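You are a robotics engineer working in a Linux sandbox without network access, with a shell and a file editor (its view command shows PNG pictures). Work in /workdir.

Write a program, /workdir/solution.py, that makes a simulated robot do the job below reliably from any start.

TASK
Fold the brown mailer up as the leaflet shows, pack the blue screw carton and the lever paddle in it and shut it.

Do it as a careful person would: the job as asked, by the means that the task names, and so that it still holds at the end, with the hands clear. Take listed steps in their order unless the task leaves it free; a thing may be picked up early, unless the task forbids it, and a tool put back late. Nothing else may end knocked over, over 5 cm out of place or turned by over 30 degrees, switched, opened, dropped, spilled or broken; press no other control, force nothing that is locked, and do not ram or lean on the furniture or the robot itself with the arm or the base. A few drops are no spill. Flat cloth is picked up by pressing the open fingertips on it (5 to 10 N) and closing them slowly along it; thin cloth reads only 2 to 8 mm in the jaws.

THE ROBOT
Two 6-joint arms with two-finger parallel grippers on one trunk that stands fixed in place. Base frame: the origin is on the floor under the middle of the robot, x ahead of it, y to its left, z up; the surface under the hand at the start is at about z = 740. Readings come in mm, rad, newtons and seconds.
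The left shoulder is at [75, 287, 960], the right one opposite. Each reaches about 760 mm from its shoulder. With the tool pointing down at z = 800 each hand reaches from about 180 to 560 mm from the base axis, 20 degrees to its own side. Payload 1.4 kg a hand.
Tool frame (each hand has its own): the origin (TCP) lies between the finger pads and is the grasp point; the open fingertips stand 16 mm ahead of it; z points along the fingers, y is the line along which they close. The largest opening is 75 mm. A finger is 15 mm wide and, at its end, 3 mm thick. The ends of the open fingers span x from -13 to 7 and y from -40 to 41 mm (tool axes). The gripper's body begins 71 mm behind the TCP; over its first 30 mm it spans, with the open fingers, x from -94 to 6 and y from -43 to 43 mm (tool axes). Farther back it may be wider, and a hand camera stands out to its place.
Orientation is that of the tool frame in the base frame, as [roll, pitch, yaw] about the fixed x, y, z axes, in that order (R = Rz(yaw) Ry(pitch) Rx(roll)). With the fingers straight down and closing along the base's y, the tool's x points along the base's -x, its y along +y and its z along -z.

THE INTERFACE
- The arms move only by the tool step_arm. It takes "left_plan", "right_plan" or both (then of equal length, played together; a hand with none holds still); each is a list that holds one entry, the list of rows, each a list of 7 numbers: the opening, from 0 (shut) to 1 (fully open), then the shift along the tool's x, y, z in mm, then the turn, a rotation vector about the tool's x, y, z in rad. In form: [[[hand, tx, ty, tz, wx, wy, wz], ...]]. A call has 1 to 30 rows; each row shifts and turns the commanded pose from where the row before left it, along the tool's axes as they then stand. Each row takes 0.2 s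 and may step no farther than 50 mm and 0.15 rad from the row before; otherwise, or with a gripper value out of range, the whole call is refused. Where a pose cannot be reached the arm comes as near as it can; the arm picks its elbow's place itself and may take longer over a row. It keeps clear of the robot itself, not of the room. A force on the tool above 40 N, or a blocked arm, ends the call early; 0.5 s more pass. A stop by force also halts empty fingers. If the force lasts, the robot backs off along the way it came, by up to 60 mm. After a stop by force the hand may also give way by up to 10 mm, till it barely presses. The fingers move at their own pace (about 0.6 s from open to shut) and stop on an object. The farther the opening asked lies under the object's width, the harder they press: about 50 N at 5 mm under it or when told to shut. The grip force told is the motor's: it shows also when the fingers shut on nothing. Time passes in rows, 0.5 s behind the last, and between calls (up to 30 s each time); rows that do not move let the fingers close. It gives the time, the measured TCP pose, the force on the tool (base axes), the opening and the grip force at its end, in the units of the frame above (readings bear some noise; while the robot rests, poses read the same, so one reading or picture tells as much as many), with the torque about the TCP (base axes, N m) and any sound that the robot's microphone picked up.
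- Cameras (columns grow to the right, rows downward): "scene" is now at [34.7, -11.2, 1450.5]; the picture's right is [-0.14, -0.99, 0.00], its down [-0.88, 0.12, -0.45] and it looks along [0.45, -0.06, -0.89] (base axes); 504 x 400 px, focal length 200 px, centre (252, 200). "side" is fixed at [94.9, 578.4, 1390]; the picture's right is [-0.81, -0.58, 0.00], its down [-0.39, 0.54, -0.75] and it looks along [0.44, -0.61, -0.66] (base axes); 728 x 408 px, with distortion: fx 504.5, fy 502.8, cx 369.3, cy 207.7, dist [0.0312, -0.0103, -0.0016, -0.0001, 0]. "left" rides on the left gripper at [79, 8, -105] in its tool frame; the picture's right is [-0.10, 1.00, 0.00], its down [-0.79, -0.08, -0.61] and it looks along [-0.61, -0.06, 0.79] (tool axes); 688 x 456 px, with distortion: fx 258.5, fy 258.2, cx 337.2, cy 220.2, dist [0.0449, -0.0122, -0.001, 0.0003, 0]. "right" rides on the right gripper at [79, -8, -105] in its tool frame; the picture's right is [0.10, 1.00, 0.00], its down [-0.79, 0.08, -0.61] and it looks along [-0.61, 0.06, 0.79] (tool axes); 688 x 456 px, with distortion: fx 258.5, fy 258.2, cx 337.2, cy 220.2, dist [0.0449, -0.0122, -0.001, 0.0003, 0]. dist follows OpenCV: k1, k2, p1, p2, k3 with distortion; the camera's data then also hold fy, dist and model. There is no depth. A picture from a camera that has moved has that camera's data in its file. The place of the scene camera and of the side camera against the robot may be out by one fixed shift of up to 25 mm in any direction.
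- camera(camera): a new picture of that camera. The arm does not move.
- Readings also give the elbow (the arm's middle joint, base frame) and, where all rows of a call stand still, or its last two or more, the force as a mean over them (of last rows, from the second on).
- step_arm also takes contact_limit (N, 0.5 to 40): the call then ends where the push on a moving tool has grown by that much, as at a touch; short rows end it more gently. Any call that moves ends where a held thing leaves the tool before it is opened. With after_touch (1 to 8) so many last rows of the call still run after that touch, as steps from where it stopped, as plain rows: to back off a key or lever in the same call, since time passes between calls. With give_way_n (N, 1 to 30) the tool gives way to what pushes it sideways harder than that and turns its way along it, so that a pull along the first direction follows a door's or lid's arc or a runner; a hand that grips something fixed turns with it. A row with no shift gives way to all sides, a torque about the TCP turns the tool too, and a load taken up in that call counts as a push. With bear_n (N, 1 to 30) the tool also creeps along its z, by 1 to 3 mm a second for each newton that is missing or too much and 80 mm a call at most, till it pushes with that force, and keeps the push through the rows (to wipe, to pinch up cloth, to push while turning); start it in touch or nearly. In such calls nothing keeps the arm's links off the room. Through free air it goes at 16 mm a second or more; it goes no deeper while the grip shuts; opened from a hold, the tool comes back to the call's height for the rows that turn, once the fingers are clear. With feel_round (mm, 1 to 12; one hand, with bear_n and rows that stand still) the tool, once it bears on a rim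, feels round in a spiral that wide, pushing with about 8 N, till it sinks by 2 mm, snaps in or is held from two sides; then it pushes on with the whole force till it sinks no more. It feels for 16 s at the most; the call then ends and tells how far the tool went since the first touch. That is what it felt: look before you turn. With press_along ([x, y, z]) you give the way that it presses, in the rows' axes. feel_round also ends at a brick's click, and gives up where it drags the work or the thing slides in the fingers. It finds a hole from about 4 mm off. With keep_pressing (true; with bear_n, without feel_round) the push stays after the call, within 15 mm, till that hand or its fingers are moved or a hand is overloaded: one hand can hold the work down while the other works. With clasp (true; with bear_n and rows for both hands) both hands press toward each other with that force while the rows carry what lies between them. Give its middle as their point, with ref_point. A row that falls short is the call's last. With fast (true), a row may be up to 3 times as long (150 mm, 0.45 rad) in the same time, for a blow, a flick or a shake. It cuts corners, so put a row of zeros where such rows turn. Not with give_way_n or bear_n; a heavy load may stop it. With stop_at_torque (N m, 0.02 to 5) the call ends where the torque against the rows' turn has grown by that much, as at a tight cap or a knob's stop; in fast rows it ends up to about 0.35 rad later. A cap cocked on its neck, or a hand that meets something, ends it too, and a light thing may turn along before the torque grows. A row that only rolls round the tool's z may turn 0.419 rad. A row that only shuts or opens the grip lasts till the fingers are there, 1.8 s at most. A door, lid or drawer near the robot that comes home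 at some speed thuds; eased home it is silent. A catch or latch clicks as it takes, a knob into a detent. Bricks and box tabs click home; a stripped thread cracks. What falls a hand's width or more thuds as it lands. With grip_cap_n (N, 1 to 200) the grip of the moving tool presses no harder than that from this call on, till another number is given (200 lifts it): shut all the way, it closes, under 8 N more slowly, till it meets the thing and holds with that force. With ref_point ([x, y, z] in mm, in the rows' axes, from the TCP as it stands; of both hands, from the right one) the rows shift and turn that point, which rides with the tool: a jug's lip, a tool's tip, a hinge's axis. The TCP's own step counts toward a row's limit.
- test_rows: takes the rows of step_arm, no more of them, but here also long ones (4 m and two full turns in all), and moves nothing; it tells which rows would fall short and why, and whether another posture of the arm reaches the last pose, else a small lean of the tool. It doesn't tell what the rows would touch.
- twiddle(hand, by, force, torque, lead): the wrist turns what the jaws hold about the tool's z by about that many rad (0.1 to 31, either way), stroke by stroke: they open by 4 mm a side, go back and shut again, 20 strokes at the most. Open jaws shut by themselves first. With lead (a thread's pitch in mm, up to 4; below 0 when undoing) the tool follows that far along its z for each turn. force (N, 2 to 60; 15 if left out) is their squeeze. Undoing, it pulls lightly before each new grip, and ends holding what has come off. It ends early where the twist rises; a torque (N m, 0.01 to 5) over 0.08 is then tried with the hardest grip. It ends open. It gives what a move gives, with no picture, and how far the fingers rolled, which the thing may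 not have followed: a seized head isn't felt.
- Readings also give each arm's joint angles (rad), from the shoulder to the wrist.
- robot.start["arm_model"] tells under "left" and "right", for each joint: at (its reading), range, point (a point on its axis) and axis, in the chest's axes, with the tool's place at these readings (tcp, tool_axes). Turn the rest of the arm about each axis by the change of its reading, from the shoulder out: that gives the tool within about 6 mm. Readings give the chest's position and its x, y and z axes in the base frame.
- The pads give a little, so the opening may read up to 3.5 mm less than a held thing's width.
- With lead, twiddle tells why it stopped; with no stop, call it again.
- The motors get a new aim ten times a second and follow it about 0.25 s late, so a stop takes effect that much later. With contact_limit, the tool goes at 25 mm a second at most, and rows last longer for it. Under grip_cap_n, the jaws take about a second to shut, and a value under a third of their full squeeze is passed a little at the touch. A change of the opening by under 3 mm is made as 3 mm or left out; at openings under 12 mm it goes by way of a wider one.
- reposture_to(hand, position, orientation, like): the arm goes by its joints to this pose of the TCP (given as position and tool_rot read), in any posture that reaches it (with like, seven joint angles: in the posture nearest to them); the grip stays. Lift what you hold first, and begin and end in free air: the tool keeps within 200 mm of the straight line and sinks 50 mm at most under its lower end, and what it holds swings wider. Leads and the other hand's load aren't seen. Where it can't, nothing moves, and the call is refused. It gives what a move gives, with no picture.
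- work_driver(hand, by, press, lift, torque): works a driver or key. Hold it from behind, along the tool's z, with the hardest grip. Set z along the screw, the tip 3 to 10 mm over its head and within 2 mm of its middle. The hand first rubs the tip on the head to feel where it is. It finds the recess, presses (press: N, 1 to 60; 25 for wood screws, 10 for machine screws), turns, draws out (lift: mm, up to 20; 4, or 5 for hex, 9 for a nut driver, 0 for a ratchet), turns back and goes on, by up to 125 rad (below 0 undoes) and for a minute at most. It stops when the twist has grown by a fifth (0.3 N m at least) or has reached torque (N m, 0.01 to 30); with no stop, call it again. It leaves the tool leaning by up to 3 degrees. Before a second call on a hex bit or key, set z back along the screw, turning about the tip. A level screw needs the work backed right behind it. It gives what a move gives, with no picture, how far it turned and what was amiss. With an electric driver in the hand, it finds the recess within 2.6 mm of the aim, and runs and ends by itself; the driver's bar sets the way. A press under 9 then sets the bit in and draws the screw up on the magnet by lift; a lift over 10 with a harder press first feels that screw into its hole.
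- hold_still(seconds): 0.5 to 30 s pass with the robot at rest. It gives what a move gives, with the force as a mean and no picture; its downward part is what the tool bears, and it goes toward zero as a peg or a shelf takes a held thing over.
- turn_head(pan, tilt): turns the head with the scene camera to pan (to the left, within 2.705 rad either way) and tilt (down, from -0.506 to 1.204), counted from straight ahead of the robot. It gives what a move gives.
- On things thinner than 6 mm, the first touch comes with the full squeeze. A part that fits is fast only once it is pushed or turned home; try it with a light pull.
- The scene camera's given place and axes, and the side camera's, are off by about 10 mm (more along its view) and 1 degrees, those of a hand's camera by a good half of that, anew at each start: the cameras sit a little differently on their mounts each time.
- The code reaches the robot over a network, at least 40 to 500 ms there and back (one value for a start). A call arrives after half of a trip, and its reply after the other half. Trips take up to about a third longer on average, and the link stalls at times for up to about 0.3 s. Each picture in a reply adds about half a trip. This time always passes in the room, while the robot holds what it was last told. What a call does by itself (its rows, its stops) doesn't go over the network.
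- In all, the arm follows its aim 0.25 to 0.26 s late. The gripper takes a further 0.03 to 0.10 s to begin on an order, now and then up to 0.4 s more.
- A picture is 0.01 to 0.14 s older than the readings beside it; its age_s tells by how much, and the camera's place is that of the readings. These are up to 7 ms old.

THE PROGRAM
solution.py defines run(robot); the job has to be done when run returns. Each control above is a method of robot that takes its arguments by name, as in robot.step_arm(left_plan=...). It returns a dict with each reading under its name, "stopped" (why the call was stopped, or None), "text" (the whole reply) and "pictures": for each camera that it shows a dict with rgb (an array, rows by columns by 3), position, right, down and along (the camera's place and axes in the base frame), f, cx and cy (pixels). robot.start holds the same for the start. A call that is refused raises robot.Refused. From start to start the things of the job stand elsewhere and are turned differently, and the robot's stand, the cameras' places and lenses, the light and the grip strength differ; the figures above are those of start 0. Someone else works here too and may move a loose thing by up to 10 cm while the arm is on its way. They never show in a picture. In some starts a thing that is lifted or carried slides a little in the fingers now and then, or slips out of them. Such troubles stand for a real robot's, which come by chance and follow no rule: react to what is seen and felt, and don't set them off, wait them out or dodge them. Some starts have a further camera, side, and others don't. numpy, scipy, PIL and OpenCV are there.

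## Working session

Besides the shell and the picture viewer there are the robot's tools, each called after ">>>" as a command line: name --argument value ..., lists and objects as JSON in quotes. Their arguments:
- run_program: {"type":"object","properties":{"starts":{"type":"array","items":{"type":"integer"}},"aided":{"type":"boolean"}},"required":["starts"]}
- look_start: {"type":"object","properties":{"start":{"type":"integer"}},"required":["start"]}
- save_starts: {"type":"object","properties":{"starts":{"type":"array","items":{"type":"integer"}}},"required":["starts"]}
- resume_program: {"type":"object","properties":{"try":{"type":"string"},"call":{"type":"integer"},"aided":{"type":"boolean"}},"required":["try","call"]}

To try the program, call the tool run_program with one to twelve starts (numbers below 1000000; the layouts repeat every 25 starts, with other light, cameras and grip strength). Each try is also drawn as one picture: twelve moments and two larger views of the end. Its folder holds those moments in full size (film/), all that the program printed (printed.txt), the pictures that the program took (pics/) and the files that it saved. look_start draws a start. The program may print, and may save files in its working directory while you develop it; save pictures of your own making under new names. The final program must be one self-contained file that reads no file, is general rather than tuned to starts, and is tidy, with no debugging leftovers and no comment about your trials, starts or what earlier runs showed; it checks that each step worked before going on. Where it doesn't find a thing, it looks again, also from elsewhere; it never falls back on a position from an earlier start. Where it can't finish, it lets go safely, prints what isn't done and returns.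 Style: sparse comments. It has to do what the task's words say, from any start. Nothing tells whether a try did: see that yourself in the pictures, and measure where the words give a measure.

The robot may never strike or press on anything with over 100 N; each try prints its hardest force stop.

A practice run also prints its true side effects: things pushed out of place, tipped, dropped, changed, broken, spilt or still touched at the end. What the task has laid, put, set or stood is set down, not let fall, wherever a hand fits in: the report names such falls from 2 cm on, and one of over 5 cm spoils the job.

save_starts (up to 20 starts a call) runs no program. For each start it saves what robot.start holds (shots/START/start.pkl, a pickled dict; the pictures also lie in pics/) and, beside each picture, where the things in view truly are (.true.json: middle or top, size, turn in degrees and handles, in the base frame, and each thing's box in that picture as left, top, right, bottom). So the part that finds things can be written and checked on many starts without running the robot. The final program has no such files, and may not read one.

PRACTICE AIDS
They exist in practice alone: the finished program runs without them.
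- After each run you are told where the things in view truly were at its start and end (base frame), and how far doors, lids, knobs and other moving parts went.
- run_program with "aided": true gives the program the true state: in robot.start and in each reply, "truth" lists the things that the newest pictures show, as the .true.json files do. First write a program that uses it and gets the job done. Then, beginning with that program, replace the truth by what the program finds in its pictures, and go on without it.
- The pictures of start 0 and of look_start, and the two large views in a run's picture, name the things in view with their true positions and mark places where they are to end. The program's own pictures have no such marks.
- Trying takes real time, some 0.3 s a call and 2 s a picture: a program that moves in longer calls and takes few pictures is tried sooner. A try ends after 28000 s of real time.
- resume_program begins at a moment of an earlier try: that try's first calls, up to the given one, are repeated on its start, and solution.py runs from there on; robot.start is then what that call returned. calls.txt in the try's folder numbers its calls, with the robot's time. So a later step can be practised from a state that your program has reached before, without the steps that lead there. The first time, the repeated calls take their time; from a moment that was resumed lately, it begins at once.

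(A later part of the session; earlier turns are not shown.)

```bash
cd /workdir && ls && wc -l dev/*.py
```

```text
chk.sh
dev
dry.py
geo.py
last.sh
pics
runs
shots
solution.py
start0
summ.py
v
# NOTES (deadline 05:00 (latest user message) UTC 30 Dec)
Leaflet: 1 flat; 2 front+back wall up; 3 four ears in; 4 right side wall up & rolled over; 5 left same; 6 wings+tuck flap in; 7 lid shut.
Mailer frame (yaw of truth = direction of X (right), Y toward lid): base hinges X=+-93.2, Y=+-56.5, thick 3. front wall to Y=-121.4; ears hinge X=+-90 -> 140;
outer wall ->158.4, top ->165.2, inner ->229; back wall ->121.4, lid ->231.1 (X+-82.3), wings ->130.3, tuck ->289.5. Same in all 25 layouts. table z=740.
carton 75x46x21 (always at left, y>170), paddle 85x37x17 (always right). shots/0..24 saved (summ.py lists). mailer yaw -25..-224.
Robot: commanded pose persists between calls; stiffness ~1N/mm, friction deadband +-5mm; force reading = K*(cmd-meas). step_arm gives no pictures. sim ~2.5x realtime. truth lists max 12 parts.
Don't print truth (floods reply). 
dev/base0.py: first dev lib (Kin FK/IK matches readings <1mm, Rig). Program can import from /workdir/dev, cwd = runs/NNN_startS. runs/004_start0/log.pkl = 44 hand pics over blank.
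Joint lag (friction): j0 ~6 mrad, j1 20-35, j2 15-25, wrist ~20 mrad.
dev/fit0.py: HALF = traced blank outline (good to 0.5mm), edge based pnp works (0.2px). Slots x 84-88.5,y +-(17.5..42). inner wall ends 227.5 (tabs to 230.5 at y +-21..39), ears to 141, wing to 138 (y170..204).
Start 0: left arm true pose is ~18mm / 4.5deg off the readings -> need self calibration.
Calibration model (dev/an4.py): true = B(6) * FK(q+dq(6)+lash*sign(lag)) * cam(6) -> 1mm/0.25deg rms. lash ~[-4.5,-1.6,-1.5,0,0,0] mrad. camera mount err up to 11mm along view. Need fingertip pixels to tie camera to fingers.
Each run_program start costs ~1.5k tokens of output. Machine may restart: keep work in files.
'X hand out of reach' in reply ends the call early for both hands -> cmd tracking lost (resync with reposture_to). Lag start1: j0 +-6, j1 +20/-28, j2 +12/-19, j3 +-20, j4 +-20, j5 +-13 mrad (noise 3-4).
kp probably [80,80,80,10,10,10] (very soft wrist: ~0.17 N/mm radial with tool down). No matplotlib.
Finger (tool frame): camera-side edge straight x=+7 from z=16 to -55; tip x -4..7; other edge 45deg to (-48,-27) then to (-92,-42). thickness 3 at tip, ~10 at 25mm back, ~26 at z=-45. roll axis at x=-44, wrist cylinder r~25 z -85..-200; camera cube 20mm at (79,8,-105) on a rod.
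   14 dev/an1.py
   15 dev/an10.py
    9 dev/an2.py
   16 dev/an3.py
   28 dev/an4.py
   21 dev/an5.py
   11 dev/an6.py
   23 dev/an7.py
    9 dev/an8.py
   27 dev/an9.py
   76 dev/base0.py
   16 dev/cam0.py
   42 dev/coll.py
   14 dev/coll0.py
   41 dev/coll1.py
   14 dev/coll2.py
   27 dev/expA.py
   55 dev/fit0.py
  123 dev/harness.py
  410 dev/p1_core.py
  217 dev/p2_see.py
  360 dev/p3_job.py
   38 dev/plan.py
   14 dev/reach.py
   17 dev/reach2.py
   19 dev/reach3.py
   28 dev/reach4.py
   16 dev/reach5.py
   16 dev/t1.py
 1716 total
```

```bash
cd /workdir && cat dev/p1_core.py
```

```text
"""Folds the roll-end mailer, packs the screw carton and the lever paddle, and shuts the lid."""
import re

import cv2
import numpy as np
from scipy.optimize import least_squares
from scipy.spatial.transform import Rotation

TABLE = 740.0
CARD = 3.0
JOINTS = [0, 1, 3, 4, 5, 6]
STIFFNESS = np.array([80, 80, 80, 10, 10, 10.0])
TIP = np.array([1.5, 0, 16.0])
BENT_ELBOW = 0.9  # with a straighter elbow the joints' friction reads as a large force
UP = np.array([0, 0, 1.0])


class Failed(Exception):
    pass


# ---------------------------------------------------------------- geometry

def turn(v):
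    return Rotation.from_rotvec(v).as_matrix()


def turn_of(R):
    return Rotation.from_matrix(R).as_rotvec()


def about(axis, degrees):
    return turn(np.radians(degrees) * np.asarray(axis, float))


def pose(p=(0, 0, 0), R=None):
    T = np.eye(4)
    T[:3, 3] = p
    if R is not None:
        T[:3, :3] = R
    return T


def inv(T):
    return pose(-T[:3, :3].T @ T[:3, 3], T[:3, :3].T)


def apply(T, P):
    return np.asarray(P, float) @ T[:3, :3].T + T[:3, 3]


def nudge(x):
    return pose(x[:3], turn(np.asarray(x[3:6]) / 1000))


def flat(x, y, yaw):
    return pose([x, y, TABLE], about(UP, yaw))


def yaw_of(T):
    return np.degrees(np.arctan2(T[1, 0], T[0, 0]))


def wrap(degrees):
    return (degrees + 180) % 360 - 180


def facing(heading=0, pitch=0, roll=0):
    """Fingers down, camera looking along heading; pitch swings them that way, roll to its left."""
    return about(UP, heading) @ about([1, 0, 0], roll) @ about([0, -1, 0], pitch) @ np.diag([-1.0, 1, -1])


def raised(T, dz):
    return pose(T[:3, 3] + dz * UP, T[:3, :3])


def between(A, B, t):
    R = A[:3, :3] @ turn(turn_of(A[:3, :3].T @ B[:3, :3]) * t)
    return pose(A[:3, 3] + (B[:3, 3] - A[:3, 3]) * t, R)


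def gap(A, B):
    return np.linalg.norm(A[:3, 3] - B[:3, 3]), np.linalg.norm(turn_of(A[:3, :3].T @ B[:3, :3]))


def unit(v):
    v = np.asarray(v, float)
    return v / (np.linalg.norm(v, axis=-1, keepdims=True) + 1e-9)


# ---------------------------------------------------------------- arms

class Arm:
    """One arm: its kinematics, its calibration and its joint friction."""

    press = 0
    SPREAD = np.array([10, 10, 8, 15, 15, 15, 20, 30, 30, 45, 35, 25, 5, 5, 8, 12, 12, 12, 2, 1.5, 1.5])
    PRIOR = np.r_[np.zeros(18), 4, 1.5, 1.5]

    def __init__(self, name, start):
        self.name, self.side = name, 1 if name == "left" else -1
        model = start["arm_model"][name]
        chest = pose(start["chest position"], np.array(start["chest axes"]).T)
        self.zero = np.array(model["at"])[JOINTS]
        self.range = np.array(model["range"])[JOINTS]
        self.points = apply(chest, np.array(model["point"])[JOINTS])
        self.axes = unit(np.array(model["axis"])[JOINTS] @ chest[:3, :3].T)
        self.home = chest @ pose(model["tcp"], Rotation.from_matrix(np.array(model["tool_axes"]).T).as_matrix())
        self.mount = inv(self.home) @ Picture(start["pictures"][name]).place
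        self.cal = self.PRIOR.copy()
        self.q, self.aim = self.zero.copy(), self.zero.copy()
        self.sent = self.home.copy()
        self.drag = {1: np.array([6, 21, 12, 19, 19, 15.0]) / 1000, -1: np.array([-6, -26, -19, -19, -19, -15.0]) / 1000}
        self.grip, self.press = 1.0, 0
        self.opening = 75.0
        self.goal = self.tip()

    def chain(self, q):
        T, axes, points = np.eye(4), [], []
        for R, p, a in zip(turn(self.axes * (q - self.zero)[:, None]), self.points, self.axes):
            axes.append(T[:3, :3] @ a)
            points.append(T[:3, :3] @ p + T[:3, 3])
            T = T @ pose(p - R @ p, R)
        return T @ self.home, np.array(axes), np.array(points)

    def jacobian(self, q, point=(0, 0, 0)):
        T, axes, points = self.chain(q)
        T = T @ pose(point)
        return T, np.vstack([np.cross(axes, T[:3, 3] - points).T, axes.T])

    def footing(self, cal):
        centre = pose([400, 0, 800])
        return centre @ nudge(cal[:6]) @ inv(centre)

    def lag(self):
        return self.aim - self.q

    def links(self, q=None, lag=None, cal=None):
        """Joint angles of the links: the readings, less the gears' play, plus the offsets."""
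        q, lag = self.q if q is None else q, self.lag() if lag is None else lag
        cal = self.cal if cal is None else cal
        return q + (cal[6:12] - np.r_[cal[18:21], 0, 0, 0] * np.tanh(lag / 0.005)) / 1000

    def tool(self, q=None, lag=None, cal=None):
        cal = self.cal if cal is None else cal
        return self.footing(cal) @ self.chain(self.links(q, lag, cal))[0]

    def tip(self):
        return self.tool() @ pose(TIP)

    def camera(self, q=None, lag=None, cal=None):
        cal = self.cal if cal is None else cal
        return self.tool(q, lag, cal) @ self.mount @ nudge(cal[12:18])

    def solve(self, T, q):
        """Link angles that put the fingertips at T, and how far they miss."""
        T = inv(self.footing(self.cal)) @ T
        limits = self.range + self.cal[6:12, None] / 1000 + [0.05, -0.05]
        limits[2, 0] = BENT_ELBOW
        weight = np.array([1, 1, 1, 200, 200, 200.0])
        for _ in range(50):
            F, J = self.jacobian(q, TIP)
            error = np.r_[T[:3, 3] - F[:3, 3], turn_of(T[:3, :3] @ F[:3, :3].T)] * weight
            if np.linalg.norm(error) < 0.05:
                break
            J = J * weight[:, None]
            step = np.linalg.solve(J.T @ J + 25 * np.eye(6), J.T @ error)
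            q = np.clip(q + step * min(1, 0.4 / np.abs(step).max()), limits[:, 0], limits[:, 1])
        return q, np.linalg.norm(error)

    def reaches(self, T):
        return self.solve(T, self.links())[1] < 1

    def bearing(self, spot):
        d = np.asarray(spot)[:2] - self.points[0, :2]
        return np.degrees(np.arctan2(d[1], d[0]))

    def leaning(self, spot, heading, lean=0, sway=0, room=0):
        """A pose with the fingers leant away from the shoulder, and further if the reach needs it."""
        out = about(UP, self.bearing(spot))
        for extra in range(0, 70, 3):
            T = pose(spot, out @ about([1, 0, 0], sway) @ about([0, -1, 0], lean + extra) @ out.T @ facing(heading))
            if self.reaches(T) and self.reaches(raised(T, room)):
                return T
        raise Failed(f"the {self.name} hand cannot reach {np.round(spot)}")

    def eased(self, T):
        """T, tipped away from the shoulder as far as the reach needs."""
        axis = about(UP, self.bearing(T[:3, 3])) @ [0, -1, 0]
        for extra in range(0, 70, 3):
            P = pose(T[:3, 3], about(axis, extra) @ T[:3, :3])
            if self.reaches(raised(P, 10)):
                return P
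        raise Failed(f"the {self.name} hand cannot reach {np.round(T[:3, 3])}")

    def above(self, T, height):
        return self.eased(raised(T, TABLE + height - T[2, 3]))

    def load(self, q):
        T, J = self.jacobian(q, [-44, 0, -130])
        return np.array([1, 0.35 + 0.65 * abs(J[2, 1]) / 380, 1, 1, 1, 1])

    def strength(self, T, most=30):
        """How hard the soft joints can press down at T before the arm counts as blocked."""
        q = self.solve(T, self.links())[0]
        J = self.jacobian(q, TIP)[1]
        give = J[:3] @ (J[2] / 1000 / STIFFNESS)
        return min(most, 100 / np.linalg.norm(give))

    def aims(self, path, pushes):
        """Motor aims along a path of fingertip poses, leading each joint by its friction."""
        q = self.links()
        extreme, way, out = q.copy(), np.zeros(6), []
        slack = np.array([1.2, 1.5, 1.5, 3, 4, 6]) / 1000
        play = np.r_[self.cal[18:21], 0, 0, 0] / 1000
        for T, push in zip(path, pushes):
            q, miss = self.solve(T, q)
            if miss > 12:
                raise Failed(f"the {self.name} hand cannot reach {np.round(T[:3, 3])}")
            moved = q - extreme
            way = np.where(np.abs(moved) > slack, np.sign(moved), way)
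            extreme = np.where(moved * way > 0, q, extreme)
            ahead, behind = self.drag[1] * self.load(q) + play, self.drag[-1] * self.load(q) - play
            lead = np.where(way > 0, ahead, np.where(way < 0, behind, np.clip(self.lag(), 0.6 * behind, 0.6 * ahead)))
            if push is not None:
                lead = lead + self.jacobian(q, TIP)[1][:len(push)].T @ push / 1000 / STIFFNESS
            out.append(np.clip(q - self.cal[6:12] / 1000 + lead, self.range[:, 0] + 0.004, self.range[:, 1] - 0.004))
        self.way = way
        return out

    def learn(self, before):
        """Updates the friction from a move through free air."""
        lag = self.lag() / self.load(self.q)
        for j in range(6):
            way = int(self.way[j])
            if way and (self.q[j] - before[j]) * way > 0.004 and 0.3 < lag[j] / self.drag[way][j] < 2.2:
                self.drag[way][j] += 0.3 * (lag[j] - self.drag[way][j])


class Rig:
    """Both arms and the cameras."""

    def __init__(self, robot):
        self.robot = robot
        self.left, self.right = Arm("left", robot.start), Arm("right", robot.start)
        self.arms = (self.left, self.right)
        self.sounds = []

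    def take(self, reply):
        for arm in self.arms:
            arm.q = np.array(reply[arm.name + "_joint angles"])[JOINTS]
            arm.opening = reply[arm.name + "_opening"]
        self.sounds += [line for line in reply["text"].splitlines() if "sound" in line or "heard" in line]
        return reply

    def send(self, aims, grips=None, carrying=False, **options):
        """Plays motor aims, one per row, for one or both arms."""
        grips = grips or {}
        rows, last, origin = {arm: [] for arm in aims}, {arm: arm.sent for arm in aims}, []
        for i in range(max(map(len, aims.values()))):
            new = {arm: arm.chain(q[min(i, len(q) - 1)])[0] for arm, q in aims.items()}
            parts = 1 + max(int(max(d / 49, a / 0.147)) for d, a in (gap(last[arm], new[arm]) for arm in aims))
            for arm in aims:
                if arm in grips:
                    arm.grip = grips[arm][min(i, len(grips[arm]) - 1)]
                steps = [between(last[arm], new[arm], k / parts) for k in range(parts + 1)]
                for A, B in zip(steps, steps[1:]):
                    D = inv(A) @ B
                    rows[arm].append([float(v) for v in np.r_[arm.grip, D[:3, 3], turn_of(D[:3, :3])]])
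            last, origin = new, origin + [i] * parts
        for k in range(0, len(origin), 30):
            reply = self.take(self.robot.step_arm(**{arm.name + "_plan": [r[k:k + 30]] for arm, r in rows.items()}, **options))
            trouble = reply["stopped"] or next((key for key in reply if "reach" in key or "short" in key), None)
            if not trouble:
                continue
            holders = [arm for arm in self.arms if arm.press and arm not in aims]
            self.resync(self.arms)
            for arm in holders:
                self.bear(arm, arm.press)
            if not ("left the tool" in trouble and not carrying or any(arm.name in trouble for arm in holders)):
                raise Failed(f"a move was cut short: {trouble} {reply.get(trouble, '')}")
            row = re.search(r"row (\d+)", trouble)
            i = origin[min(k + int(row[1]) - 1 if row else k + 29, len(origin) - 1)]
            aims, grips = ({arm: v[min(i, len(v) - 1):] for arm, v in d.items()} for d in (aims, grips))
            return self.send(aims, grips, **options)
        for arm, q in aims.items():
            arm.sent, arm.aim = last[arm], q[-1]

    def bear(self, arm, force):
        """Presses down where the fingertips stand, and keeps that up."""
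        arm.press = 0
        for share in (0.6, 1, 1):
            self.follow({arm: [arm.tip()]}, push={arm: -share * force * UP})
        arm.press = force

    def resync(self, arms):
        for arm in arms:
            arm.aim, arm.sent = arm.q.copy(), arm.chain(arm.q)[0]
            arm.goal = arm.tip()

    def follow(self, paths, push=None, grips=None, free=False, rest=1, **options):
        """Takes the fingertips along paths (a pose per row), pushing with the given forces."""
        aims, before = {}, {}
        for arm, path in paths.items():
            force = (push or {}).get(arm)
            forces = [None] * len(path) if force is None else np.broadcast_to(force, (len(path), np.shape(force)[-1]))
            aims[arm] = arm.aims(path, forces)
            aims[arm] += aims[arm][-1:] * rest
            before[arm] = arm.q
        self.send(aims, grips, **options)
        for arm, path in paths.items():
            arm.goal = path[-1]
            if free:
                arm.learn(before[arm])

    def line(self, start, poses, step):
        path = []
        for B in poses:
            distance, angle = gap(start, B)
            count = max(1, int(np.ceil(max(distance / step, angle / min(0.13, step / 100)))))
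            path += [between(start, B, (i + 1) / count) for i in range(count)]
            start = B
        return path

    def move(self, goals, step=40, free=True, exact=0, **options):
        """Straight lines through one or more poses for each arm; exact is a tolerance in mm."""
        paths = {arm: self.line(arm.goal, T if isinstance(T, list) else [T], step) for arm, T in goals.items()}
        self.follow(paths, free=free, **options)
        for _ in range(3 if exact else 0):
            off = {arm: [arm.goal] for arm in goals if gap(arm.tip(), arm.goal)[0] > exact}
            if not off:
                break
            self.trim(off)

    def travel(self, goals, **options):
        """Goes by the joints, rising on the way where the fingertips would dip."""
        paths = {}
        for arm, poses in goals.items():
            paths[arm], start = [], arm.goal
            a = arm.solve(start, arm.links())[0]
            for end in poses if isinstance(poses, list) else [poses]:
                b = arm.solve(end, a)[0]
                distance, angle = gap(start, end)
                count = 1 + int(max(distance / 40, angle / 0.125))
                for t in np.arange(1, count) / count:
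                    T = arm.footing(arm.cal) @ arm.chain(a + (b - a) * t)[0] @ pose(TIP)
                    lifted = raised(T, max(0, min(start[2, 3], end[2, 3]) - T[2, 3]))
                    paths[arm].append(lifted if arm.solve(lifted, a + (b - a) * t)[1] < 5 else T)
                paths[arm].append(end)
                a, start = b, end
        self.follow(paths, free=True, **options)

    def trim(self, arms):
        aims = {}
        for arm in arms:
            miss = arm.solve(arm.goal, arm.links())[0] - arm.links()
            fresh = arm.aims([arm.goal], [None])[0]
            onward = (miss * arm.lag() > 0) & (np.abs(arm.lag()) > 0.5 * np.abs(fresh - arm.q - miss))
            aims[arm] = [np.where(onward, arm.aim + miss, fresh)] * 2
        self.send(aims)

    def jaws(self, grips, **options):
        self.send({arm: [arm.aim] * 2 for arm in grips}, {arm: [g] for arm, g in grips.items()}, **options)

    def look(self, arm=None):
        name = arm.name if arm else "scene"
        picture = Picture(self.robot.camera(camera=name)["pictures"][name])
        if arm:
            T, J = arm.jacobian(arm.q)
            now = picture.place @ inv(arm.mount)
            arm.q = arm.q + np.linalg.solve(J, np.r_[now[:3, 3] - T[:3, 3], turn_of(now[:3, :3] @ T[:3, :3].T)])
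            picture.arm, picture.q, picture.lag, picture.place = arm, arm.q.copy(), arm.lag(), arm.camera()
        return picture


# ---------------------------------------------------------------- pictures

class Picture:
    def __init__(self, data):
        self.rgb = np.asarray(data["rgb"])
        self.focal = np.array([data["f"], data.get("fy", data["f"])])
        self.centre = np.array([data["cx"], data["cy"]])
        self.dist = np.array(data.get("dist", [0] * 5), float)
        axes = Rotation.from_matrix(np.array([data["right"], data["down"], data["along"]]).T).as_matrix()
        self.place = pose(data["position"], axes)
        self.arm = None

    def project(self, P, place=None):
        T = self.place if place is None else place
        c = (np.asarray(P, float) - T[:3, 3]) @ T[:3, :3]
        x, y = (c[..., i] / np.maximum(c[..., 2], 1e-2) for i in (0, 1))
        k1, k2, p1, p2, _ = self.dist
        r = np.minimum(x * x + y * y, 3.2)
        k = 1 + k1 * r + k2 * r * r
        xy = np.stack([x * k + 2 * p1 * x * y + p2 * (r + 2 * x * x), y * k + p1 * (r + 2 * y * y) + 2 * p2 * x * y], -1)
        return self.centre + self.focal * xy

    def sample(self, image, uv, outside=np.nan):
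        uv = np.clip(uv, -1e4, 1e4).astype(np.float32)
        return cv2.remap(image, uv[..., 0], uv[..., 1], cv2.INTER_LINEAR, borderValue=(outside,) * 3)

    def channels(self):
        """Brightness, red over blue, and that ratio relative to the card's own."""
        if not hasattr(self, "cache"):
            rgb = cv2.GaussianBlur(self.rgb.astype(np.float32), (0, 0), 0.7)
            light, red = rgb.mean(2) + 8, rgb[..., 0] - rgb[..., 2]
            warmth = red / light
            warm = warmth[(warmth > 0.3) & (light > 45)]
            self.cache = light, red, warmth - (np.median(warm) if warm.size > 300 else 0.55)
        return self.cache
```

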